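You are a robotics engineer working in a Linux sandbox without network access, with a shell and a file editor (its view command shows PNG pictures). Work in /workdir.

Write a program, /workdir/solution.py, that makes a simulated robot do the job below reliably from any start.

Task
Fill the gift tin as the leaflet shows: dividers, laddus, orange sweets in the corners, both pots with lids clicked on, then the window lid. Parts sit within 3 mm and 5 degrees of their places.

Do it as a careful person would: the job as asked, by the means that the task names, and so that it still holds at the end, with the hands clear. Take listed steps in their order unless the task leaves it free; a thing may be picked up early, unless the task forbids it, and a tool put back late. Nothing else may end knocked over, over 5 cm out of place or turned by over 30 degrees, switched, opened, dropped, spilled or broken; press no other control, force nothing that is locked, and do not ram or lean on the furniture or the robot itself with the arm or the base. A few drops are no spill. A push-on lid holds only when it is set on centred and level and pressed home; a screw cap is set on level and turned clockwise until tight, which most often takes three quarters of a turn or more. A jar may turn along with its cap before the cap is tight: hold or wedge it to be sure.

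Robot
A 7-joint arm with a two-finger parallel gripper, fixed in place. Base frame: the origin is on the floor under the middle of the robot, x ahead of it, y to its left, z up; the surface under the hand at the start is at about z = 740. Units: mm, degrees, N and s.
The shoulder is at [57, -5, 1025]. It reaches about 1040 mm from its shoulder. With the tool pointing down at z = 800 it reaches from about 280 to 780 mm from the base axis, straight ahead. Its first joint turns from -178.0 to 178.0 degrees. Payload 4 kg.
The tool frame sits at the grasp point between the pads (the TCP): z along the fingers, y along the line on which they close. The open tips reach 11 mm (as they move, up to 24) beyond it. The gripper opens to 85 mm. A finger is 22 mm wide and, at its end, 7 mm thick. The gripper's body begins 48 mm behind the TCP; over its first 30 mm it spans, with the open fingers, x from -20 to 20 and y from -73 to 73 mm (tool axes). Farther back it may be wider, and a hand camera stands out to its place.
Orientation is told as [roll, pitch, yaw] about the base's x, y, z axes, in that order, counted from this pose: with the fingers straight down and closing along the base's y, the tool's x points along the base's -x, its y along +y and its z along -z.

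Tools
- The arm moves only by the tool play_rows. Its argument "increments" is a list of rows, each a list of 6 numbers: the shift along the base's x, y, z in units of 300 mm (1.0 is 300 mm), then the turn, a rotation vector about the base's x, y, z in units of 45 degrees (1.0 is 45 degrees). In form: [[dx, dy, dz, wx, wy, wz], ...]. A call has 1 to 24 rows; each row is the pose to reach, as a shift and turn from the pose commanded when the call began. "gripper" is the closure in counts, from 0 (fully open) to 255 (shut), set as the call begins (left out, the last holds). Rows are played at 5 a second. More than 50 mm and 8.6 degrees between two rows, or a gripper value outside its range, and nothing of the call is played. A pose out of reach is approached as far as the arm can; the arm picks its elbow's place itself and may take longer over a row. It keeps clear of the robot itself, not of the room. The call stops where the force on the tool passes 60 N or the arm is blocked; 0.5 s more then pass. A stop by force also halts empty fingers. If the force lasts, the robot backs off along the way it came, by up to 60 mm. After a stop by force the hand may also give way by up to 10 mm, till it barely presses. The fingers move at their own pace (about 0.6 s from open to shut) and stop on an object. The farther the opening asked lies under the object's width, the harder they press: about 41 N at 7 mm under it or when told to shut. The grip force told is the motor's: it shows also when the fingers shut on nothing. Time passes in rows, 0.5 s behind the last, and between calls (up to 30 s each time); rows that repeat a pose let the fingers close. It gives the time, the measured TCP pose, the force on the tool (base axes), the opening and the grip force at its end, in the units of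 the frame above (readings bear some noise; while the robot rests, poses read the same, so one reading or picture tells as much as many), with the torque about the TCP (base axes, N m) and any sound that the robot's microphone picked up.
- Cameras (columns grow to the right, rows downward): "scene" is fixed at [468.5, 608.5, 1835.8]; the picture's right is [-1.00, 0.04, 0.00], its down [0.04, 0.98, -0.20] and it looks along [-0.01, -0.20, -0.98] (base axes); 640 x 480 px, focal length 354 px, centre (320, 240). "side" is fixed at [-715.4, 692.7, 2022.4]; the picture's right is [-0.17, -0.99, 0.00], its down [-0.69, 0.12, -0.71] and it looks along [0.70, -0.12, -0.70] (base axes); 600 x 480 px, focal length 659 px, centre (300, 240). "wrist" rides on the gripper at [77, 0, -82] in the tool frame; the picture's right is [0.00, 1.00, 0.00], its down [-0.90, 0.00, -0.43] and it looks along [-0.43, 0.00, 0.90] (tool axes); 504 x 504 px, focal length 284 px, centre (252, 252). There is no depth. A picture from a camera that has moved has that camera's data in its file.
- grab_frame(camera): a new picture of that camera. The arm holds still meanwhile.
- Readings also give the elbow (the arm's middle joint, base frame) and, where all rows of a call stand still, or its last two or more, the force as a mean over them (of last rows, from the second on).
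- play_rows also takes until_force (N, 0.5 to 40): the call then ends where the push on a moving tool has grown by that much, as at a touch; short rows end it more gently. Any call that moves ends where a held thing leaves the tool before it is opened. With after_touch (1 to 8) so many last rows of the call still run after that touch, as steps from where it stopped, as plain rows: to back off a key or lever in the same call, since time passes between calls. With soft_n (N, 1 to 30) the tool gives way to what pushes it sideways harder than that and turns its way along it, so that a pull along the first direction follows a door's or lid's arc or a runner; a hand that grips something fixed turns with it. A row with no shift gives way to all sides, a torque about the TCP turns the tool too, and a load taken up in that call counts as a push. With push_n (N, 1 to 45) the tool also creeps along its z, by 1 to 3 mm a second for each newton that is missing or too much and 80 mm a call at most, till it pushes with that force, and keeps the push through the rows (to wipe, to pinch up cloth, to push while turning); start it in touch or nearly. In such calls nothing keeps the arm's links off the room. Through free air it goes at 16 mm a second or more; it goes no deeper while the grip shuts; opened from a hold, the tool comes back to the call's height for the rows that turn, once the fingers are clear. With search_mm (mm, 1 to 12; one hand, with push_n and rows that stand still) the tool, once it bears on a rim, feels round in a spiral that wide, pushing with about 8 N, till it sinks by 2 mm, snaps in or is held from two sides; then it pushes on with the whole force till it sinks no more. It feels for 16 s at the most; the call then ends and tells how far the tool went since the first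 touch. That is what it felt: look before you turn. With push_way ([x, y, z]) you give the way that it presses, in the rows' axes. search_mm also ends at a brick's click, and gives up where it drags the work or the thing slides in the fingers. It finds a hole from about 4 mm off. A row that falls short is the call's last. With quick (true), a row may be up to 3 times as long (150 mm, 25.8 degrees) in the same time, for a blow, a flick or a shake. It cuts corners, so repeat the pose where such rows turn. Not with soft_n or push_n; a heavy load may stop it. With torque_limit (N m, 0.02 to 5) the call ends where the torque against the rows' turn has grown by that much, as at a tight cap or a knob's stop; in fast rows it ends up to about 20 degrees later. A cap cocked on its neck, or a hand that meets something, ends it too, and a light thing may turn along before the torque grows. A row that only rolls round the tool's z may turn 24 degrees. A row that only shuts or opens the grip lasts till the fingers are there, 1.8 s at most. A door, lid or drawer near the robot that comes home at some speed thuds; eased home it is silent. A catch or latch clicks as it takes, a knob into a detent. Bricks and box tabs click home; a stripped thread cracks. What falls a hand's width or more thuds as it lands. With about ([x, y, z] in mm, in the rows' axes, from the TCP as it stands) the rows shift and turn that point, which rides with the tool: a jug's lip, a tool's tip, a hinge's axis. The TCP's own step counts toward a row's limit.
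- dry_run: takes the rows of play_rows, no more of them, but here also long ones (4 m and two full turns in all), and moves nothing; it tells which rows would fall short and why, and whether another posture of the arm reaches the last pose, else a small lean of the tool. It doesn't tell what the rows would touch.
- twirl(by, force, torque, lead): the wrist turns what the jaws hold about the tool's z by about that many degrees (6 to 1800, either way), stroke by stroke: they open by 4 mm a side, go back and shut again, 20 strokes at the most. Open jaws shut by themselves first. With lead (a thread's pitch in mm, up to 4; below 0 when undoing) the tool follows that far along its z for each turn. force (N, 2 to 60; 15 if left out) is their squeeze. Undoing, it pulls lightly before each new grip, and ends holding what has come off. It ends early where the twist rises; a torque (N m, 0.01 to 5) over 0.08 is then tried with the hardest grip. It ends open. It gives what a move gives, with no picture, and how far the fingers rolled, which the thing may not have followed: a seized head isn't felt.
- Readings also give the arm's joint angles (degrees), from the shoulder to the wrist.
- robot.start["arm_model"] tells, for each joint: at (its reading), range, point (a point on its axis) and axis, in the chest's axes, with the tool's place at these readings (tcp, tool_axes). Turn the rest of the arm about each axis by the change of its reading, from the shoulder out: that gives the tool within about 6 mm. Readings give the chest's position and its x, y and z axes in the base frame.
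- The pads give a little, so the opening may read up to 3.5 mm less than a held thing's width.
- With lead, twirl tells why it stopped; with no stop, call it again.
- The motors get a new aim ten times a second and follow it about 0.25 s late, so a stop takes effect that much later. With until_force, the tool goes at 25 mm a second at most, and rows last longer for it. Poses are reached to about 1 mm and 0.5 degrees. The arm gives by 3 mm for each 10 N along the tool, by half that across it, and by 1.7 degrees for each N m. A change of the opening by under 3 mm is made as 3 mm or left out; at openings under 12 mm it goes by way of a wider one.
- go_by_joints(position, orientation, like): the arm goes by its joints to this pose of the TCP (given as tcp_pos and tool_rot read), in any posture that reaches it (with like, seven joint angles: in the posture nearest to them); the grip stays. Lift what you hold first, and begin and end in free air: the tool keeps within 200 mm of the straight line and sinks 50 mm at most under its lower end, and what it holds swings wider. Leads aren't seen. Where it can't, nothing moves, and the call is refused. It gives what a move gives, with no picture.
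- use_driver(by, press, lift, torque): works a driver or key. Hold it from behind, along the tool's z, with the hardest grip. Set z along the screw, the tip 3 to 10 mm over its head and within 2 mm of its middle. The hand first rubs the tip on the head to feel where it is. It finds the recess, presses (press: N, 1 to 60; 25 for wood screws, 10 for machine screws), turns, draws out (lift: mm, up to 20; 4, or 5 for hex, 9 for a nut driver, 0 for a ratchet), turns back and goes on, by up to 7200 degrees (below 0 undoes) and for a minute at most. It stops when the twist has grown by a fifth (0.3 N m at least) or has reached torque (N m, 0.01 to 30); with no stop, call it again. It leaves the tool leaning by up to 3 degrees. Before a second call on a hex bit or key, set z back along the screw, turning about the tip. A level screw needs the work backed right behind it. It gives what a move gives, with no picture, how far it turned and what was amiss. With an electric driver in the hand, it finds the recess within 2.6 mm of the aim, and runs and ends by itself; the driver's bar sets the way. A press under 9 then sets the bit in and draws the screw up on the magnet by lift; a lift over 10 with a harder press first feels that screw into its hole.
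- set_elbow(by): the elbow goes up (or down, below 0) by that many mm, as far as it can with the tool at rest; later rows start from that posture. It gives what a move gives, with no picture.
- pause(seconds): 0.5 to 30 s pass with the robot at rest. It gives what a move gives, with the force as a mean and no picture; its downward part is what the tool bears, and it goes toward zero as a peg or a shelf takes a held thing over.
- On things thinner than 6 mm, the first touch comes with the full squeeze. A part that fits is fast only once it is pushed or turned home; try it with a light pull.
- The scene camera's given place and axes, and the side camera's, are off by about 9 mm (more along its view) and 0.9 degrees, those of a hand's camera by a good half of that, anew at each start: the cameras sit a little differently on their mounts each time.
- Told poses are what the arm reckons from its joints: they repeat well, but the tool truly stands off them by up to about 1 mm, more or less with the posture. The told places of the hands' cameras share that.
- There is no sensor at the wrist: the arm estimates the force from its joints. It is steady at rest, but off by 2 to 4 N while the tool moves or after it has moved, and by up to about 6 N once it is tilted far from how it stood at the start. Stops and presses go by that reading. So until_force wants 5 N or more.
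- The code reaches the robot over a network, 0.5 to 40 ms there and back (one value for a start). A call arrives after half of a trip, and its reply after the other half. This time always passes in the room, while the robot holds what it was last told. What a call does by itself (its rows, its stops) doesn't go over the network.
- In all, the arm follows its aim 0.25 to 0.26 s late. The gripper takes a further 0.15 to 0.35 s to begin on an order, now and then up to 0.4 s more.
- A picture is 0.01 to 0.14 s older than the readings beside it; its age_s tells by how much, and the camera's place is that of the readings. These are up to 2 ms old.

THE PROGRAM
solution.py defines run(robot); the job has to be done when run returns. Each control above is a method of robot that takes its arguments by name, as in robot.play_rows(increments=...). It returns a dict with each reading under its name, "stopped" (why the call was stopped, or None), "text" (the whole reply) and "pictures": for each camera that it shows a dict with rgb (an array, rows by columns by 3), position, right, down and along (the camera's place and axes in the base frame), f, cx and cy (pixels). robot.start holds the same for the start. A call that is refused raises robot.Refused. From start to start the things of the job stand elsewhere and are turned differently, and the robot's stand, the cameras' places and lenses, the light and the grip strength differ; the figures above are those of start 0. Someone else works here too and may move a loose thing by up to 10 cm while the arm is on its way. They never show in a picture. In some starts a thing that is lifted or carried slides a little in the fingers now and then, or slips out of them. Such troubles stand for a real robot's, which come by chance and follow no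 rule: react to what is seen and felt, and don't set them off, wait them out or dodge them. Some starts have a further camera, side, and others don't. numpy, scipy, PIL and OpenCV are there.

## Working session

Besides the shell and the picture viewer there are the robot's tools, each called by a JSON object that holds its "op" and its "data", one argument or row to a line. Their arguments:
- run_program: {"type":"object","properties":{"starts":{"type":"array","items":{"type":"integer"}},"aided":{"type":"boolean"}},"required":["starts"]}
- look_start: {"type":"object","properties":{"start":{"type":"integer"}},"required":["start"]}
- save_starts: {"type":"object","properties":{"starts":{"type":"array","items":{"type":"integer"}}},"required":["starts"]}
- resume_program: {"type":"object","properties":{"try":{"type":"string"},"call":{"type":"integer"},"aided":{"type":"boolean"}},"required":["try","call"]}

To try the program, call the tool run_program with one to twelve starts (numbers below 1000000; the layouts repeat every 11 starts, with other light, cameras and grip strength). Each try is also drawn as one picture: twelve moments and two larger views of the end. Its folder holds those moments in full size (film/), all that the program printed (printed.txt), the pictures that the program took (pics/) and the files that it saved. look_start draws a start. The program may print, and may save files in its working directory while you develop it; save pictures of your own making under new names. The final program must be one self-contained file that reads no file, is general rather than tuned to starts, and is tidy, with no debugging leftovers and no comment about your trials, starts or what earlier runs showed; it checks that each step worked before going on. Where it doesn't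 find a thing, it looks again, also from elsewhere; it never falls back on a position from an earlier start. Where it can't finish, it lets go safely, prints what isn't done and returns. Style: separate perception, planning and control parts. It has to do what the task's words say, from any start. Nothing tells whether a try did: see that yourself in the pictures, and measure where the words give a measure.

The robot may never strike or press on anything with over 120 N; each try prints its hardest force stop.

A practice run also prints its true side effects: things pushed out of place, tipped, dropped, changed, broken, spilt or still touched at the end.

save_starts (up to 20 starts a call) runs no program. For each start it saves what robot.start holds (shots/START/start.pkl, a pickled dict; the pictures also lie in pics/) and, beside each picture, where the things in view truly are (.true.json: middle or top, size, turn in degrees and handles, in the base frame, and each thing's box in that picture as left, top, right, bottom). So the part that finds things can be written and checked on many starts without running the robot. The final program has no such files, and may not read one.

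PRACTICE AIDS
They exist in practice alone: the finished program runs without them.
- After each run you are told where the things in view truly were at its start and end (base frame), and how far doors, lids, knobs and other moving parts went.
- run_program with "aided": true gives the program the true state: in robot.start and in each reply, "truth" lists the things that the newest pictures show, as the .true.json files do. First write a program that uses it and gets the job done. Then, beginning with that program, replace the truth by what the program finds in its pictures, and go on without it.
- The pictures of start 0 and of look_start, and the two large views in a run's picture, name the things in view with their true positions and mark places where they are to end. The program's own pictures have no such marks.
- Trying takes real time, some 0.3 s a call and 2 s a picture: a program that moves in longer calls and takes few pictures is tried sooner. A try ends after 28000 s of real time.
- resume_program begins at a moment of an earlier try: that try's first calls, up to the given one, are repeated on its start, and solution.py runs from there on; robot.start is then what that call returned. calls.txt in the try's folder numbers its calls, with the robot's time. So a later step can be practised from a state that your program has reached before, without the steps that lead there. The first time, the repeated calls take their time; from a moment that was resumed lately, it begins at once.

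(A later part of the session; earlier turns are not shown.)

```bash
cd /workdir; cat src/60_packer*
```

```text
# ----------------------------------------------------------------------------------------------
# The job: moving the parts into the tin
# ----------------------------------------------------------------------------------------------

# A part counts as sitting in its place within these limits; they ease with each try at centring it.
TOLERANCES, HEIGHT_TOLERANCE, TILT_TOLERANCE = (1.8, 1.8, 2.2, 2.6), 2.8, 3.0
ENTRY_HEIGHT, PRESS_GAP, SPARE_TRIES = 25.0, 14.0, 16


class Packer:
    """Takes one part after the other, sets it in its place and checks it there."""

    def __init__(self, bench):
        self.bench, self.arm, self.eyes = bench, bench.arm, bench.eyes
        self.part = self.grip = self.held = None
        self.setbacks, self.tried = 0, []

    def open_places(self, kind):
        taken = [part.place for part in self.bench.parts if part.kind is kind]
        return [number for number in range(len(PLACES[kind])) if number not in taken]

    def open_steps(self):
        return [kind for kind in PLACES if self.open_places(kind)]

    def place_pose(self, kind, number):
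        return self.bench.tin @ PLACES[kind][number]

    def pack(self):
        """Works through the steps, going back to an earlier one if its part is found amiss."""
        tries = {kind: len(places) + SPARE_TRIES for kind, places in PLACES.items()}
        while self.open_steps():
            kind = self.open_steps()[0]
            tries[kind] -= 1
            if tries[kind] < 0:
                raise DeadEnd(f"a {kind.name} keeps going wrong")
            try:
                self.fill_place(kind)
                self.setbacks = 0
            except Mishap as mishap:
                print(f"{kind.name.capitalize()}: {mishap}.")
                self.setbacks += 1
                self.recover()

    def fill_place(self, kind):
        """Brings a part into one of the open places, or a tumbled one a stage nearer to it."""
        part, number = self.choose(kind)
        if part.tumbled or self.setbacks % 4 == 3:
            self.rescue(part, number)
            return
        in_place = is_near(part.pose, self.place_pose(kind, number)) and (kind is not POT_LID or part.clicked)
        if not in_place or not (kind.is_round or self.sits(part, number, self.look_at(kind, number))):
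            if kind is WINDOW_LID and not in_place:
                self.inspect()
            self.transfer(part, number, self.approach(part, number))
        self.settle(part, number)

    def transfer(self, part, number, grip):
        self.take(part, grip)
        clicks = self.arm.clicks
        self.set_in(number, grip.spin)
        self.let_go()
        if part.kind is POT_LID:
            self.press_home(part, clicks)

    # Taking

    def choose(self, kind):
        """The next part and place: first what has tumbled or lies amiss in the tin, else the farthest part."""
        bench, numbers = self.bench, self.open_places(kind)
        part = max(bench.find(kind), key=lambda p: (-p.put_off, p.tumbled, lies_in(bench.tin, p.pose),
                                                    bench.reach.polar(p.pose[:3, 3])[0]))
        if part.tumbled or not lies_in(bench.tin, part.pose):
            return part, numbers[0]
        number = min(numbers, key=lambda n: apart(self.place_pose(kind, n), part.pose))
        place_yaw = yaw_of(self.place_pose(kind, number))
        turned = 0 if kind.is_round else wrap(yaw_of(part.pose) - place_yaw, 180)
        part.pose = level(*part.pose[:3, 3], place_yaw + turned)
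        return part, number

    def around(self, pose, part):
        """What the fingers have to keep clear of near a pose, when they handle this part."""
        own = [p for p in self.bench.parts if p is part and p.kind is not WINDOW_LID
               or p.kind is POT and part.kind is POT_LID and apart(p.pose, pose) < 15]
        return self.bench.obstacles(pose, own) + [Obstacle(level(*pose[:2, 3], self.bench.table), (900, 900), 0)]

    def plan(self, part, number, grips):
        place = self.place_pose(part.kind, number)
        around_place = [] if part.kind is WINDOW_LID else self.around(place, part)
        around_part = self.around(grips[0].thing, part) if grips else []
        return plan_transfer(self.bench.reach, part.kind, grips, place, around_part, around_place)

    def standing_grip(self, part, number):
        grip = self.plan(part, number, standing_grips(part.kind, part.pose))
        if grip is None:
            part.tumbled = True
            raise Mishap("it can't be taken as it stands")
        beside_another = part.kind in DIVIDERS and self.setbacks == 2
        return replace(grip, rise=grip.handling.higher) if beside_another else grip

    def approach(self, part, number):
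        """Hovers over an upright part, measures it there and gives the grip for it."""
        bench = self.bench
        bench.travel(raised(self.standing_grip(part, number).tool, HOVER), OPEN_GAP)
        view = bench.without_leaflet(self.eyes.wrist())
        pose = confirm(part.kind, view, part.pose)
        bench.update(bench.round_parts(view, part.pose, 120))
        if pose is None:
            bench.forget(part)
            raise Mishap("it isn't where it was seen")
        part.pose = pose
        return self.standing_grip(part, number)

    def holds(self):
        handling = self.grip.handling
        return handling.squeeze + 1.5 < self.arm.gap < min(handling.width + 8, 1.6 * handling.width)

    def straddle(self, tool, gap, spare=0.0):
        """Lowers the open fingers to a pose, or till they touch at most spare mm above it."""
        if np.abs(offset(self.arm.aim, tool)).max() > 25:
            self.bench.travel(backed(tool, 45), gap)
        self.arm.feel(tool, 7, 3)
        if np.abs(offset(tool, self.arm.pose)).max() > spare + 2.5:
            raise Mishap("the fingers met something on the way down")
        if self.arm.stopped:
            self.arm.back_off(1)

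    def take(self, part, grip):
        """Shuts the fingers on a part. Beside a tumbled one they go as deep as they can."""
        arm, kind = self.arm, part.kind
        self.part, self.grip = part, grip
        spare = grip.rise if part.tumbled and kind is not WINDOW_LID else 0.0
        self.straddle(raised(grip.tool, grip.rise - spare), grip.handling.approach, spare)
        arm.grip(grip.handling.squeeze)
        if not self.holds():
            raise Mishap("the fingers didn't get it")
        part.pose, part.tumbled = grip.thing, tilt_of(grip.thing) > 1
        self.held = inverse(arm.pose) @ grip.thing
        self.held[1, 3] -= middle_of(kind, self.held)[1]
        self.bench.load = apply(self.held, hull_of(kind)[::7])

    # Rescuing

    def rescue(self, part, number):
        """Takes a part however it lies, and sets it down in a way that is better to take."""
        bench, kind = self.bench, part.kind
        if part.put_off:
            bench.forget(part)
            return
        part.tumbled = True
        grips = (edge_grips if kind in DIVIDERS else round_grips if kind.is_round else standing_grips)(kind, part.pose)
        around = [replace(obstacle, half=(obstacle.half[0] - 4,) * 2) if obstacle.is_round else obstacle
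                  for obstacle in self.around(part.pose, part)]
        grip = plan_lift(bench.reach, shunning(grips, self.tried), around)
        direct = self.face_grip(part, number, part.pose) if kind in DIVIDERS else None
        if direct and not (grip and grip.cost + 35 < direct.cost):
            self.tried.append(direct.tool)
            self.transfer(part, number, direct)
            self.settle(part, number)
            return
        if grip is None:
            part.put_off += 1
            raise Mishap("there is no room to take it")
        self.tried.append(grip.tool)
        rest = self.corner_rest(part, number, grip) if kind in DIVIDERS else bench.bare_rest(kind, grip)
        if kind.is_round and grip.handling.approach < HANDLING[kind].approach:
            self.part, self.grip, wide = part, grip, HANDLING[kind].approach
            rise = max(rise_to_clear(grip.tool, (wide, grip.handling.width), around), grip.rise)
            self.pinch(kind, raised(grip.tool, rise), wide, grip.handling.approach)
        self.take(part, grip)
        self.set_down(rest)
        bench.parts.remove(part)
        bench.examine(kind, part.pose)
        if bench.lacks(kind):
            bench.missed_at.append(rest)

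    def face_grip(self, part, number, pose):
        return self.plan(part, number, shunning(face_grips(part.kind, pose), self.tried))

    def corner_rest(self, part, number, grip):
        """The pose across a corner of the tin from which a flat divider is best taken on."""
        kind, reach, options = part.kind, self.bench.reach, []
        for rest in corner_rests(kind, self.bench.tin, np.sign(grip.thing[2, 1])):
            tool = grip.tool_at(rest)
            if reach.allows(tool, raised(tool, HOVER), most_twist=RESCUE_TWIST):
                onward = self.face_grip(part, number, rest)
                options += [(onward.cost + reach.stretch(tool) / 50, rest)] if onward else []
        if not options:
            raise Mishap("there is no room to set it down")
        return min(options, key=lambda option: option[0])[1]

    def set_down(self, rest):
        goal = self.goal_for(rest)
        self.bench.travel(raised(goal, 25))
        self.arm.feel(raised(goal, -8), 6, 2.5)
        self.arm.back_off(0.5)
        self.let_go(max(self.grip.handling.approach, HANDLING[self.part.kind].approach))

    # Setting in

    def goal_for(self, place):
        return place @ inverse(self.held)

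    def measure_held(self, view):
        """Notes how the part sits in the fingers, if it has slid."""
        kind, expected = self.part.kind, view.tool @ self.held
        if kind.is_round:
            spread = (3, 3, 3, FIXED, FIXED, FIXED)
        else:
            spread = (3, 3, 3, 2, 2, 3) if kind is WINDOW_LID else (3, 1, 1, FIXED, FIXED, 0.5)
        pose, fit = refine(kind.outline, [view], expected, spread, (8, 4, 2),
                           inside=kind.colour if kind in SWEETS else None)
        if fit.share > 0.45 and not (kind in SWEETS and np.linalg.norm(offset(pose, expected)[:3]) < 2):
            self.held = inverse(view.tool) @ pose
        if kind.is_round:
            view.hide(apply(view.tool @ self.held, lathe([(kind.half[0], 0), (kind.half[0], kind.height)])))

    def target(self, number, spin, view=None):
        """Where the held part has to go; a pot lid goes where its pot stands in the view."""
        kind = self.part.kind
        place = self.place_pose(kind, number) @ level(0, 0, 0, spin)
        if kind is POT_LID:
            pot = next(p for p in self.bench.parts if p.kind is POT and p.place == number)
            if view is not None:
                pose, fit = refine(POT.outline, [view], pot.pose, standing(POT), (7, 3, 2))
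                pot.pose = pose if fit.hits > 14 and fit.share > 0.55 else pot.pose
            place[:2, 3] = pot.pose[:2, 3]
        return place

    def set_in(self, number, spin):
        """Carries the held part over its place, looks, and sets it in; it may take several tries."""
        bench, kind = self.bench, self.part.kind
        handling = HANDLING[kind]
        for _ in range(3):
            bench.travel(raised(self.goal_for(self.target(number, spin)), handling.over))
            view = self.eyes.wrist()
            if not self.holds():
                raise Mishap("it has left the fingers")
            self.measure_held(view)
            if kind is not WINDOW_LID:
                bench.measure_tin(view)
            place = self.target(number, spin, view)
            self.arm.move([raised(self.goal_for(place), handling.over - 2)], 5)
            lower = self.cap if kind is POT_LID else self.lower if kind.is_round else self.seat
            if lower(place):
                return
            self.arm.back_off(5)
        bench.missed_at.append(place)
        raise Mishap("it won't go into its place")

    def lower(self, place):
        """Lowers a round part into its cell as far as the fingers can follow it."""
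        handling, goal = HANDLING[self.part.kind], self.goal_for(place)
        drop = rise_to_clear(goal, (handling.release, handling.width), self.around(place, self.part))
        return self.arm.feel(raised(goal, drop), 6, 2.5) < 4 and self.holds()

    def seat(self, place):
        """Lowers a close-fitting part, feeling for the way in wherever it meets an edge."""
        arm, goal = self.arm, self.goal_for(place)
        height, stalls = arm.feel(raised(goal, ENTRY_HEIGHT), 6, 2.5) + ENTRY_HEIGHT, 0
        while height > 6 and stalls < 10 and self.holds():
            arm.wiggle(raised(goal, height - 3), min(1 + 0.4 * stalls, 3))
            stalls = stalls + 1 if arm.pose[2, 3] - goal[2, 3] > height - 1 else 0
            height = arm.pose[2, 3] - goal[2, 3]
        deep_enough = 12 if self.part.kind in DIVIDERS else 7
        return height < deep_enough and self.holds() and arm.feel(raised(goal, -4)) < deep_enough

    def cap(self, place):
        """Sets a pot lid on with a light push; tells whether it has slipped over the pot's neck."""
        arm, goal, clicks = self.arm, self.goal_for(place), self.arm.clicks
        if arm.feel(raised(goal, -4)) > 9:
            return False
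        arm.press(10)
        return self.holds() and (arm.clicks > clicks or arm.pose[2, 3] < goal[2, 3] + 3)

    def press_home(self, lid, clicks):
        """Presses on the middle of a pot lid with the finger tips, ever harder, unless a new click has been heard."""
        arm = self.arm
        if arm.clicks == clicks:
            rotation = arm.pose[:3, :3]
            tool = frame(raised(lid.pose, POT_LID.height)[:3, 3] - rotation[:, 2] * tip_reach(PRESS_GAP), rotation)
            tool = raised(tool, 11 * np.sin(np.radians(lean_of(tool))))
            arm.move([raised(arm.aim, 16), raised(tool, 8)], 8)
            arm.grip(PRESS_GAP)
            arm.feel(raised(tool, -5))
            for force in (15, 22, 30, 38, 45):
                if arm.clicks == clicks:
                    arm.press(force)
            arm.back_off(8)
        lid.clicked = arm.clicks > clicks
        if not lid.clicked:
            raise Mishap("it doesn't click")

    def let_go(self, gap=None):
        self.part.pose = self.arm.pose @ self.held
        self.part.tumbled = tilt_of(self.part.pose) > 5
        self.arm.grip(gap or self.grip.handling.release)
        self.part = self.held = None
        self.bench.load = np.zeros((0, 3))

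    # Checking and recovering

    def look_at(self, kind, number):
        """A view that suits a place: from straight above, or at a slant for a divider's height."""
        bench, place = self.bench, self.place_pose(kind, number)
        if kind is WINDOW_LID:
            return bench.look(place, 230)
        if kind in DIVIDERS:
            place = min((place @ level(0, side, 0) for side in (80, -80)), key=partial(apart, bench.tin))
        view = bench.look(place, 160, least_lean=16)
        bench.measure_tin(view)
        return view

    def sits(self, part, number, view, tolerance=TOLERANCES[-1]):
        """Whether the view shows the part in its place; it is booked there or as loose accordingly."""
        place = self.place_pose(part.kind, number)
        pose = confirm(part.kind, view, place, SEATED[part.kind])
        part.place = None
        if pose is None:
            self.bench.forget(part)
            raise Mishap(f"no {part.kind.name} shows in its place")
        part.pose, miss = pose, offset(place, pose)
        if np.hypot(*miss[:2]) < tolerance and abs(miss[2]) < HEIGHT_TOLERANCE and max(abs(miss[3:])) < TILT_TOLERANCE:
            part.place = number
        return part.place is not None

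    def settle(self, part, number):
        """Checks a part in its place, and pushes a round one to the middle of its cell if need be."""
        kind = part.kind
        for tolerance in TOLERANCES if kind.is_round else TOLERANCES[-1:]:
            if self.sits(part, number, self.look_at(kind, number), tolerance):
                return
            if tolerance < TOLERANCES[-1]:
                self.centre(part, self.place_pose(kind, number))
        raise Mishap("it sits off its place")

    def centre(self, part, place):
        tool, gap = plan_centring(self.bench.reach, part.kind, part.pose, place, self.around(place, part))
        if tool is None:
            raise Mishap("there is no room to centre it")
        self.pinch(part.kind, tool, gap, HANDLING[part.kind].release)

    def pinch(self, kind, tool, first_gap, last_gap):
        """Shuts the fingers on a round part and opens them again, which leaves it midway between them."""
        self.straddle(tool, first_gap)
        self.arm.grip(HANDLING[kind].squeeze)
        self.arm.grip(last_gap)

    def inspect(self):
        """A last look at the sweets and the pots before the tin is closed."""
        view = self.bench.look(self.bench.tin, 200, least_lean=16)
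        self.bench.measure_tin(view)
        for part in list(self.bench.parts):
            if part.kind in (POT_LID,) + SWEETS and part.place is not None:
                place = self.place_pose(part.kind, part.place)
                pose = confirm(part.kind, view, place)
                if pose is None or apart(pose, place) > 2.3:
                    self.settle(part, part.place)

    def recover(self):
        """Frees the hand: what it still holds goes back to where it was taken from."""
        arm, bench, part = self.arm, self.bench, self.part
        if part is None:
            return
        try:
            if self.held is not None and self.holds():
                bench.travel(raised(self.goal_for(part.pose), 45))
                if part.kind in DIVIDERS and not part.tumbled:
                    self.seat(part.pose)
                else:
                    arm.feel(self.goal_for(part.pose), 6, 2.5)
        except Mishap as mishap:
            print(f"Putting it back: {mishap}.")
        if self.held is not None:
            part.pose = level(*(arm.pose @ self.held)[:2, 3], bench.table)
        bench.forget(part)
        arm.grip(max(arm.asked_gap, self.grip.handling.release))
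        self.part = self.held = None
        bench.load = np.zeros((0, 3))


def run(robot):
    bench = Bench(robot)
    packer = Packer(bench)
    try:
        bench.survey()
        packer.pack()
        print("The tin is filled and closed.")
    except (Mishap, DeadEnd) as reason:
        print(f"Giving up: {reason}. Not done:", ", ".join(kind.name for kind in packer.open_steps()))
    try:
        bench.park()
    except Mishap as mishap:
        print(f"The hand can't be parked: {mishap}.")
```

```bash
cd /workdir; cat src/21_view* src/22_outlines* src/23_finders*
```

```text
# ----------------------------------------------------------------------------------------------
# Perception: pictures and edge fitting
# ----------------------------------------------------------------------------------------------

TABLE_COLOUR = np.array([80.0, 118.0, 114.0])

# Hue, saturation and value ranges, once the picture is balanced on the table top.
COLOURS = {
    "table": ((158, 200), (0.17, 1), (0.08, 9)),
    "green": ((100, 158), (0.36, 1), (0.06, 9)),
    "red": ((-25, 12), (0.5, 1), (0.1, 9)),
    "gold": ((33, 58), (0.56, 1), (0.15, 9)),
    "orange": ((13, 35), (0.52, 1), (0.3, 9)),
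    "brown": ((5, 36), (0.2, 0.68), (0.1, 0.5)),
    "cream": ((34, 78), (0.2, 0.45), (0.27, 9)),
    "ivory": ((25, 100), (0.04, 0.26), (0.35, 9)),
    "powder": ((33, 48), (0.4, 0.62), (0.4, 9)),
    "warm": ((10, 78), (0.13, 1), (0.12, 9)),
    "cocoa": ((-10, 23), (0.28, 0.8), (0.06, 0.6)),
    "grey": ((-60, 300), (0, 0.22), (0.15, 9)),
    "white": ((-60, 300), (0, 0.14), (0.45, 9)),
}


def colour_gains(rgb):
    """Channel gains that give the table top its usual colour; None if it isn't in the picture."""
    hue, sat, val = cv2.split(cv2.cvtColor(np.float32(rgb) / 255, cv2.COLOR_RGB2HSV))
    table = (hue > 140) & (hue < 200) & (sat > 0.17) & (val > 0.22)
    return TABLE_COLOUR / np.median(rgb[table], axis=0) if table.mean() > 0.02 else None


class View:
    """A colour-balanced picture and its camera. A wrist view also knows the tool and its gap."""

    def __init__(self, picture, camera, gains, tool=None, gap=None):
        self.rgb = np.float32(picture["rgb"] * gains)
        self.focal = picture["f"]
        self.centre = np.array([picture["cx"], picture["cy"]]) - 0.5
        self.size = np.array(self.rgb.shape[1::-1])
        self.camera, self.tool, self.gap = camera, tool, gap
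        self._masks = {}

    def pixels(self, in_camera):
        return in_camera[..., :2] / np.maximum(in_camera[..., 2:], 5.0) * self.focal + self.centre

    def project(self, points):
        return self.pixels(apply(inverse(self.camera), points))

    def on_plane(self, pixels, height):
        """Where the rays through these pixels meet a level plane."""
        flat = (np.asarray(pixels, float) - self.centre) / self.focal
        rays = np.c_[flat, np.ones(len(flat))] @ self.camera[:3, :3].T
        run = (height - self.camera[2, 3]) / np.minimum(rays[:, 2], -0.02)
        return self.camera[:3, 3] + rays * run[:, None]

    @staticmethod
    def sample(image, pixels):
        """Interpolated values at a two-dimensional array of pixels."""
        return cv2.remap(image, np.float32(pixels), None, cv2.INTER_LINEAR)

    @cached_property
    def hsv(self):
        smooth = cv2.GaussianBlur(self.rgb, (0, 0), 0.7)
        hue, sat, val = cv2.split(cv2.cvtColor(smooth / 255, cv2.COLOR_RGB2HSV))
        return np.where(hue > 300, hue - 360, hue), sat, val

    def mask(self, colour):
        """1 where the picture has that colour."""
        if colour not in self._masks:
            within = [(c >= low) & (c <= high) for c, (low, high) in zip(self.hsv, COLOURS[colour])]
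            self._masks[colour] = np.float32(np.all(within, axis=0))
        return self._masks[colour]

    def cover(self, solids):
        """1 where any of these convex solids, given by their corners, lies in the picture."""
        covered = np.zeros(self.rgb.shape[:2], np.uint8)
        for corners in solids:
            pixels = np.clip(self.project(corners), -5000, 5000)
            cv2.fillConvexPoly(covered, cv2.convexHull(np.int32(np.round(pixels))), 1)
        return covered

    @cached_property
    def clear(self):
        """1 where things may show: past the gripper, or for a fixed camera on the table top."""
        if self.tool is not None:
            covered = self.cover([apply(self.tool, corners) for corners in gripper_solids(self.gap)])
            return np.float32(1 - cv2.dilate(covered, np.ones((5, 5), np.uint8)))
        table = cv2.morphologyEx(np.uint8(self.mask("table")), cv2.MORPH_OPEN, np.ones((5, 5), np.uint8))
        patches = cv2.findContours(table, cv2.RETR_EXTERNAL, cv2.CHAIN_APPROX_SIMPLE)[0]
        top = np.zeros(table.shape, np.float32)
        if patches:
            cv2.fillConvexPoly(top, cv2.convexHull(max(patches, key=cv2.contourArea)), 1)
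        return top

    def hide(self, corners):
        """Leaves a convex solid out of what the picture is taken to show."""
        self.clear = self.clear * (1 - cv2.dilate(self.cover([corners]), np.ones((5, 5), np.uint8)))

    def lay(self, pose, edges):
        """Pixels and outward normals of the edges of a thing with this pose in the camera."""
        at = self.pixels(apply(pose, edges[:, :3]))
        along = unit(self.pixels(apply(pose, edges[:, :3] + 0.1 * edges[:, 3:6])) - at)
        outward = self.pixels(apply(pose, edges[:, :3] + 0.1 * edges[:, 6:9])) - at
        normals = np.c_[along[:, 1], -along[:, 0]]
        return at, normals * np.where((normals * outward).sum(1) < 0, -1, 1)[:, None]

    def shows(self, pixels, clear, margin=3):
        inside = np.all((pixels > margin) & (pixels < self.size - 1 - margin), axis=-1)
        column, row = np.moveaxis(np.clip(np.round(pixels), 0, self.size - 1).astype(int), -1, 0)
        return inside if clear is None else inside & (clear[row, column] > 0.5)

    def trace(self, at, normals, contrast, reach, inside=None):
        """Finds each edge along its normal; gives the pixels and the heights of the steps.

        With a colour for the inside, any step that leaves this colour counts, whatever its contrast.
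        """
        steps = np.arange(-reach - 1.5, reach + 1.6, 0.5)
        across = at[:, None] + normals[:, None] * steps[None, :, None]
        along = np.c_[-normals[:, 1], normals[:, 0]][:, None]
        colour = np.mean([self.sample(self.rgb, across + along * s) for s in (-1, 0, 1)], axis=0)
        drop = (colour[:, :-4] + colour[:, 1:-3] - colour[:, 3:-1] - colour[:, 4:]) / 2
        if inside is None:
            slope = np.einsum("nkc,nc->nk", drop, contrast)
        else:
            within = self.sample(self.mask(inside), across[:, 2:-2] - 3 * normals[:, None])
            slope = np.linalg.norm(drop, axis=2) * cv2.blur(within, (3, 1))
        steps = steps[3:-3]
        before, here, after = slope[:, :-2], slope[:, 1:-1], slope[:, 2:]
        peaks = np.where((here >= before) & (here >= after), here, 0)
        best = np.argmax(peaks * np.exp(-0.5 * (steps / reach) ** 2), axis=1)
        a, b, c, height = (v[np.arange(len(at)), best] for v in (before, here, after, peaks))
        fine = 0.25 * (a - c) / np.minimum(a - 2 * b + c, -1e-6)
        return at + normals * (steps[best] + np.clip(fine, -0.5, 0.5))[:, None], height


@dataclass
class Sighting:
    """A model seen in one view: parameters give its pose in the camera, the eye its edges."""

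    view: View
    outline: object
    in_camera: object
    clear: object = None
    inside: str = None

    def edges(self, x):
        """The pose, the edges that the picture can show, their pixels and their normals."""
        pose = self.in_camera(x)
        edges = self.outline(inverse(pose)[:3, 3])
        at, normals = self.view.lay(pose, edges)
        seen = self.view.shows(at, self.clear) & (apply(pose, edges[:, :3])[:, 2] > 20)
        return pose, edges[seen], at[seen], normals[seen]


@dataclass
class Fit:
    """Fitted parameters, and how many of the model's visible edge points bear them out."""

    x: np.ndarray
    hits: int
    visible: int

    @property
    def share(self):
        return self.hits / max(self.visible, 1)


def fit_edges(sightings, x, spread, reaches=(6, 3, 2), least_step=7.0):
    """Moves the models onto the pictures' edges; spread is how far each parameter may stray."""
    x = origin = np.array(x, float)
    hits = visible = 0
    for reach in reaches:
        matches, visible = [], 0
        for sighting in sightings:
            _, edges, at, normals = sighting.edges(x)
            if len(edges):
                found, step = sighting.view.trace(at, normals, edges[:, 9:], reach, sighting.inside)
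                good = step > least_step
                matches.append((sighting, edges[good, :3], found[good], normals[good]))
                visible += len(edges)

        def misses(x):
            gaps = [((s.view.pixels(apply(s.in_camera(x), points)) - found) * normals).sum(1)
                    for s, points, found, normals in matches]
            return np.concatenate(gaps + [np.zeros(0)])

        def cost(x):
            scale = 0.2 * reach
            gaps = misses(x)
            tamed = np.sign(gaps) * scale * np.sqrt(np.log1p((gaps / scale) ** 2))
            return np.r_[tamed, 0.5 * (x - origin) / spread]

        x = least_squares(cost, x, max_nfev=20, ftol=1e-5).x
        hits = int((np.abs(misses(x)) < 1.0).sum())
    return Fit(x, hits, visible)


def search_edges(sighting, x, spans, width=2.0, full_step=30.0):
    """The point of a parameter grid around x at which the model's edges meet most contrast."""
    pose, edges, _, normals = sighting.edges(x)
    if not len(edges):
        return np.array(x, float)
    view = sighting.view
    grid = np.array(x, float) + np.array(list(itertools.product(*spans)), float)
    poses = np.array([sighting.in_camera(point) for point in grid])
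    at = view.pixels(np.einsum("gij,nj->gni", poses[:, :3, :3], edges[:, :3]) + poses[:, None, :3, 3])
    smooth = cv2.GaussianBlur(view.rgb, (0, 0), width / 2)
    drop = view.sample(smooth, at - normals * width) - view.sample(smooth, at + normals * width)
    step = np.clip(np.einsum("gnc,nc->gn", drop, edges[:, 9:]), -full_step / 2, full_step)
    return grid[np.argmax((step * view.shows(at, sighting.clear, width + 1)).sum(1))]


def span(reach, step):
    return np.arange(-reach, reach + step / 2, step)


# ----------------------------------------------------------------------------------------------
# Perception: outlines. An outline gives, for an eye in the thing's own frame, rows of
# point (3), tangent (3), outward direction (3) and the colour contrast across the edge (3).
# ----------------------------------------------------------------------------------------------

DARKER, BRIGHTER = (-0.3, -0.6, -0.6), (0.6, 0.6, 0.3)
WARMER, REDDER, YELLOWER = (0.9, -0.3, -0.5), (0.8, -0.8, 0.0), (0.2, 0.7, -0.9)
CREAMIER, GREENER, PALER = (0.8, 0.3, -1.0), (-1.0, 1.3, -0.5), (0.1, 0.2, 0.7)


def edge_rows(points, tangents, outward, contrast):
    return np.hstack(np.broadcast_arrays(points, tangents, outward, contrast)).astype(float)


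def line(start, end, outward, contrast, count):
    points = np.linspace(start, end, count)
    return edge_rows(points, unit(points[-1] - points[0]), outward, contrast)


def circle(radius, height, count=48):
    angles = np.arange(count) * 2 * np.pi / count
    return np.c_[radius * np.cos(angles), radius * np.sin(angles), np.broadcast_to(height, count)]


def ring(radius, height, contrast):
    outward = circle(1, 0)
    return edge_rows(circle(radius, height), np.cross(UP, outward), outward, contrast)


def lathe(profile):
    """Points on a round body with this list of (radius, height)."""
    return np.vstack([circle(radius, height) for radius, height in profile])


def silhouette(points, contrast, eye):
    """The edges of a convex body as the eye sees it."""
    sight = unit(points.mean(0) - eye)
    first = unit(np.cross(sight, Y_AXIS if abs(sight[1]) < 0.9 else X_AXIS))
    outward = circle(1, 0)[:, :2] @ np.array([first, np.cross(sight, first)])
    rays = (points - eye) / ((points - eye) @ sight)[:, None]
    farthest = points[np.argmax(outward @ rays.T, axis=1)]
    return edge_rows(farthest, np.cross(sight, outward), outward, contrast)


def rectangle(half, height, contrast, count=20, inward=False):
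    """The four sides of a level rectangle."""
    sides = []
    for axis, sign in itertools.product((0, 1), (1, -1)):
        normal, along = np.eye(3)[axis] * sign, np.eye(3)[1 - axis] * (half[1 - axis] - 6)
        middle = normal * half[axis] + UP * height
        sides.append(line(middle - along, middle + along, -normal if inward else normal, contrast, count))
    return np.vstack(sides)


def facing(edges, eye):
    """How far the eye lies on the outward side of each edge."""
    return ((eye - edges[:, :3]) * edges[:, 6:9]).sum(1)


def block(half, height, contrast, eye):
    """The silhouette of a box that stands on the table."""
    edges = rectangle(half, height, contrast)
    edges[facing(edges, eye) > 0, 2] = 0
    return edges


def gripper_outline(eye):
    """The pads and the palm of the open gripper, as the hand camera sees them."""
    edges = []
    for s in (1, -1):
        edges += [
            line((-11.59, s * 42.93, -23), (-11.59, s * 42.93, 5), -X_AXIS, DARKER, 14),
            line((-6, s * 42.93, 11.58), (7, s * 42.93, 11.58), UP, DARKER, 8),
            line((11, s * 45.43, 7.5), (11, s * 48.43, 7.5), UP, DARKER, 5),
            line((11, s * 48.98, 4), (11, s * 48.98, 8.5), s * Y_AXIS, DARKER, 3),
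            line((-11, s * 44.13, -26.38), (-11, s * 45.93, -26.38), -UP, DARKER, 3),
            line((10.02, s * 9.5, -48.55), (10.02, s * 14.5, -48.55), UP, DARKER, 6),
            line((10.02, s * 1.5, -50.26), (10.02, s * 7, -48.77), UP, DARKER, 6),
            line((10.02, s * 15.42, -49.55), (10.02, s * 15.42, -51.05), s * Y_AXIS, DARKER, 3),
        ]
    return np.vstack(edges)


TIN_INNER_RIM = rectangle(TIN_INSIDE, RIM_HEIGHT, BRIGHTER, 24, inward=True)
TIN_OUTER_RIM = rectangle(TIN_OUTSIDE, RIM_HEIGHT, YELLOWER, 24)
FRAME_TOP = rectangle(FRAME_HALF, FRAME_HEIGHT, WARMER, 24)


def rim_outline(eye):
    return np.vstack([TIN_INNER_RIM[facing(TIN_INNER_RIM, eye) > 15], TIN_OUTER_RIM])


def tin_outline(eye):
    """The tin's rim and the wooden frame in which it stands with a little play."""
    beyond = -facing(FRAME_TOP, eye)
    return np.vstack([rim_outline(eye), FRAME_TOP[(beyond > 5) & (beyond < 0.9 * (eye[2] - FRAME_HEIGHT))]])


def rack_outline(eye):
    return block(RACK_HALF, RACK_HEIGHT, WARMER, eye)


def window_lid_outline(eye):
    ribbon = [line((s * RIBBON_HALF, t * 22, LID_HEIGHT + 1), (s * RIBBON_HALF, t * 58, LID_HEIGHT + 1),
                   s * X_AXIS, YELLOWER, 6) for s in (1, -1) for t in (1, -1)]
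    return np.vstack([block(LID_HALF, LID_HEIGHT, REDDER, eye),
                      rectangle(WINDOW_HALF, LID_HEIGHT, REDDER, inward=True)] + ribbon)


def divider_outline(half, contrast, eye):
    """The top face of a divider."""
    side, top = DIVIDER_THICKNESS / 2, DIVIDER_HEIGHT
    edges = []
    for s in (1, -1):
        edges += [line((2 - half, s * side, top), (half - 2, s * side, top), s * Y_AXIS, contrast, 40),
                  line((s * half, -0.5, top), (s * half, 0.5, top), s * X_AXIS, contrast, 4)]
    return np.vstack(edges)


def pot_outline(eye):
    """The rim of an open pot, and the powder where the rim doesn't hide its edge."""
    inner = ring(16.45, 32, CREAMIER)
    inner[facing(inner, eye) < 0, 2] = 29.5
    return np.vstack([inner, ring(18.25, 32, BRIGHTER)])


LADDU_BODY = lathe([(18.3 * np.cos(a), 18.4 + 18.3 * np.sin(a)) for a in np.radians(range(-40, 61, 10))])
ORANGE_BODY = lathe([(17.95, 12.6), (17.95, 28.1), (13, 33)])
POT_LID_BODY = lathe([(20.8, 0), (20.8, 8.56)])


@dataclass(frozen=True)
class Kind:
    """A kind of thing: how it looks, its half sizes, and the height at which it shows its colour."""

    name: str
    colour: str
    outline: object
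    half: tuple
    height: float
    shows_at: float
    is_round: bool = False


TIN = Kind("tin", "gold", tin_outline, FRAME_HALF, RIM_HEIGHT, 20)
RACK = Kind("rack", "brown", rack_outline, RACK_HALF, RACK_HEIGHT, RACK_HEIGHT)
LEAFLET = Kind("leaflet", "white", None, (LEAFLET_HALF, 0), LEAFLET_HEIGHT, 0)
WINDOW_LID = Kind("window lid", "red", window_lid_outline, LID_HALF, KNOB_TOP, LID_HEIGHT)
LONG_DIVIDER = Kind("long divider", "ivory", partial(divider_outline, 101.5, PALER), (101.5, 1.5), 20, 20)
SHORT_DIVIDER = Kind("short divider", "green", partial(divider_outline, 76.0, GREENER), (76.0, 1.5), 20, 20)
POT = Kind("pot", "powder", pot_outline, (20, 20), 32, 30, True)
POT_LID = Kind("pot lid", "green", partial(silhouette, POT_LID_BODY, GREENER), (20.8, 20.8), 8.6, 6, True)
LADDU = Kind("laddu", "cream", partial(silhouette, LADDU_BODY, CREAMIER), (19, 19), 38, 20, True)
ORANGE = Kind("orange sweet", "orange", partial(silhouette, ORANGE_BODY, REDDER), (19, 19), 37, 24, True)
SWEETS, DIVIDERS = (LADDU, ORANGE), (LONG_DIVIDER, SHORT_DIVIDER)
ROUND_KINDS = (POT, POT_LID) + SWEETS
# ----------------------------------------------------------------------------------------------
# Perception: rough finding. A picture's colours are laid flat on a level plane and compared with
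# a pattern: a list of (colour, weight, region), with regions given in the thing's own frame.
# ----------------------------------------------------------------------------------------------

def box(half_x, half_y, middle_y=0.0):
    return lambda x, y: (np.abs(x) <= half_x) & (np.abs(y - middle_y) <= half_y)


def disc(radius):
    return lambda x, y: np.hypot(x, y) <= radius


def between(inner, outer):
    return lambda x, y: outer(x, y) & ~inner(x, y)


def round_pattern(colour, inner, outer):
    return [(colour, 1, disc(inner)), (colour, -1, between(disc(outer), disc(outer + 6)))]


PATTERNS = {
    TIN: [("gold", 1, box(102, 77)), ("gold", -1, between(box(110, 85), box(135, 110))),
          ("table", -1, box(122, 97))],
    RACK: [("brown", 1.2, box(*RACK_HALF)), ("brown", -1.2, between(box(54, 70), box(72, 84))),
           ("table", -0.5, box(*RACK_HALF))],
    LEAFLET: [("white", 0.7, box(LEAFLET_HALF, 10, 10)), ("table", 0.3, box(LEAFLET_HALF, 12, -15)),
              ("white", -0.7, box(LEAFLET_HALF, 12, -15)), ("red", 0.8, box(160, 20, 45)),
              ("white", -0.3, between(box(LEAFLET_HALF + 5, 10, 10), box(LEAFLET_HALF + 45, 10, 10)))],
    WINDOW_LID: [("red", 1, between(box(*WINDOW_HALF), box(*LID_HALF))), ("red", -0.5, box(80, 55)),
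                 ("red", -0.5, between(box(114, 88), box(130, 104))), ("gold", 0.3, box(6, 80))],
    POT: round_pattern("powder", 15, 18),
    POT_LID: round_pattern("green", 19, 24),
    LADDU: round_pattern("cream", 17, 21),
    ORANGE: round_pattern("orange", 17, 22),
}


def spot(kind, view, middle, reach, foot, least=0.45, pattern=None, masks=None):
    """Rough poses, the best first, of things of this kind within reach of a place."""
    pattern = pattern or PATTERNS[kind]
    masks = masks or {colour: view.mask(colour) * view.clear for colour, _, _ in pattern}
    step = 1.5 if kind.is_round else 3.0 if reach < 400 else 4.0
    ticks, own = span(reach, step), span(step * round((np.hypot(*kind.half) + 50) / step), step)
    x, y = np.meshgrid(middle[0] + ticks, middle[1] + ticks)
    pixels = view.project(np.dstack([x, y, np.full_like(x, foot + kind.shows_at)]))
    flat = {colour: view.sample(masks[colour], pixels) for colour, _, _ in pattern}
    yaws = [0] if kind.is_round else np.arange(0, 360 if kind is LEAFLET else 180, 4)
    best, best_yaw = np.full(x.shape, -np.inf), np.zeros(x.shape)
    for yaw in yaws:
        u, v = np.moveaxis(np.dstack(np.meshgrid(own, own)) @ turn("z", yaw)[:2, :2], -1, 0)
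        kernels = dict.fromkeys(flat, 0)
        for colour, weight, region in pattern:
            kernels[colour] = kernels[colour] + weight * region(u, v) / region(u, v).sum()
        score = sum(cv2.filter2D(flat[c], -1, kernels[c], borderType=cv2.BORDER_CONSTANT) for c in flat)
        best, best_yaw = np.maximum(best, score), np.where(score > best, yaw, best_yaw)
    poses = []
    while best.max() > least and len(poses) < 20:
        peak = np.unravel_index(np.argmax(best), best.shape)
        poses.append(level(x[peak], y[peak], foot, best_yaw[peak]))
        best[np.hypot(x - x[peak], y - y[peak]) < 1.6 * kind.half[0]] = -np.inf
    return poses
```

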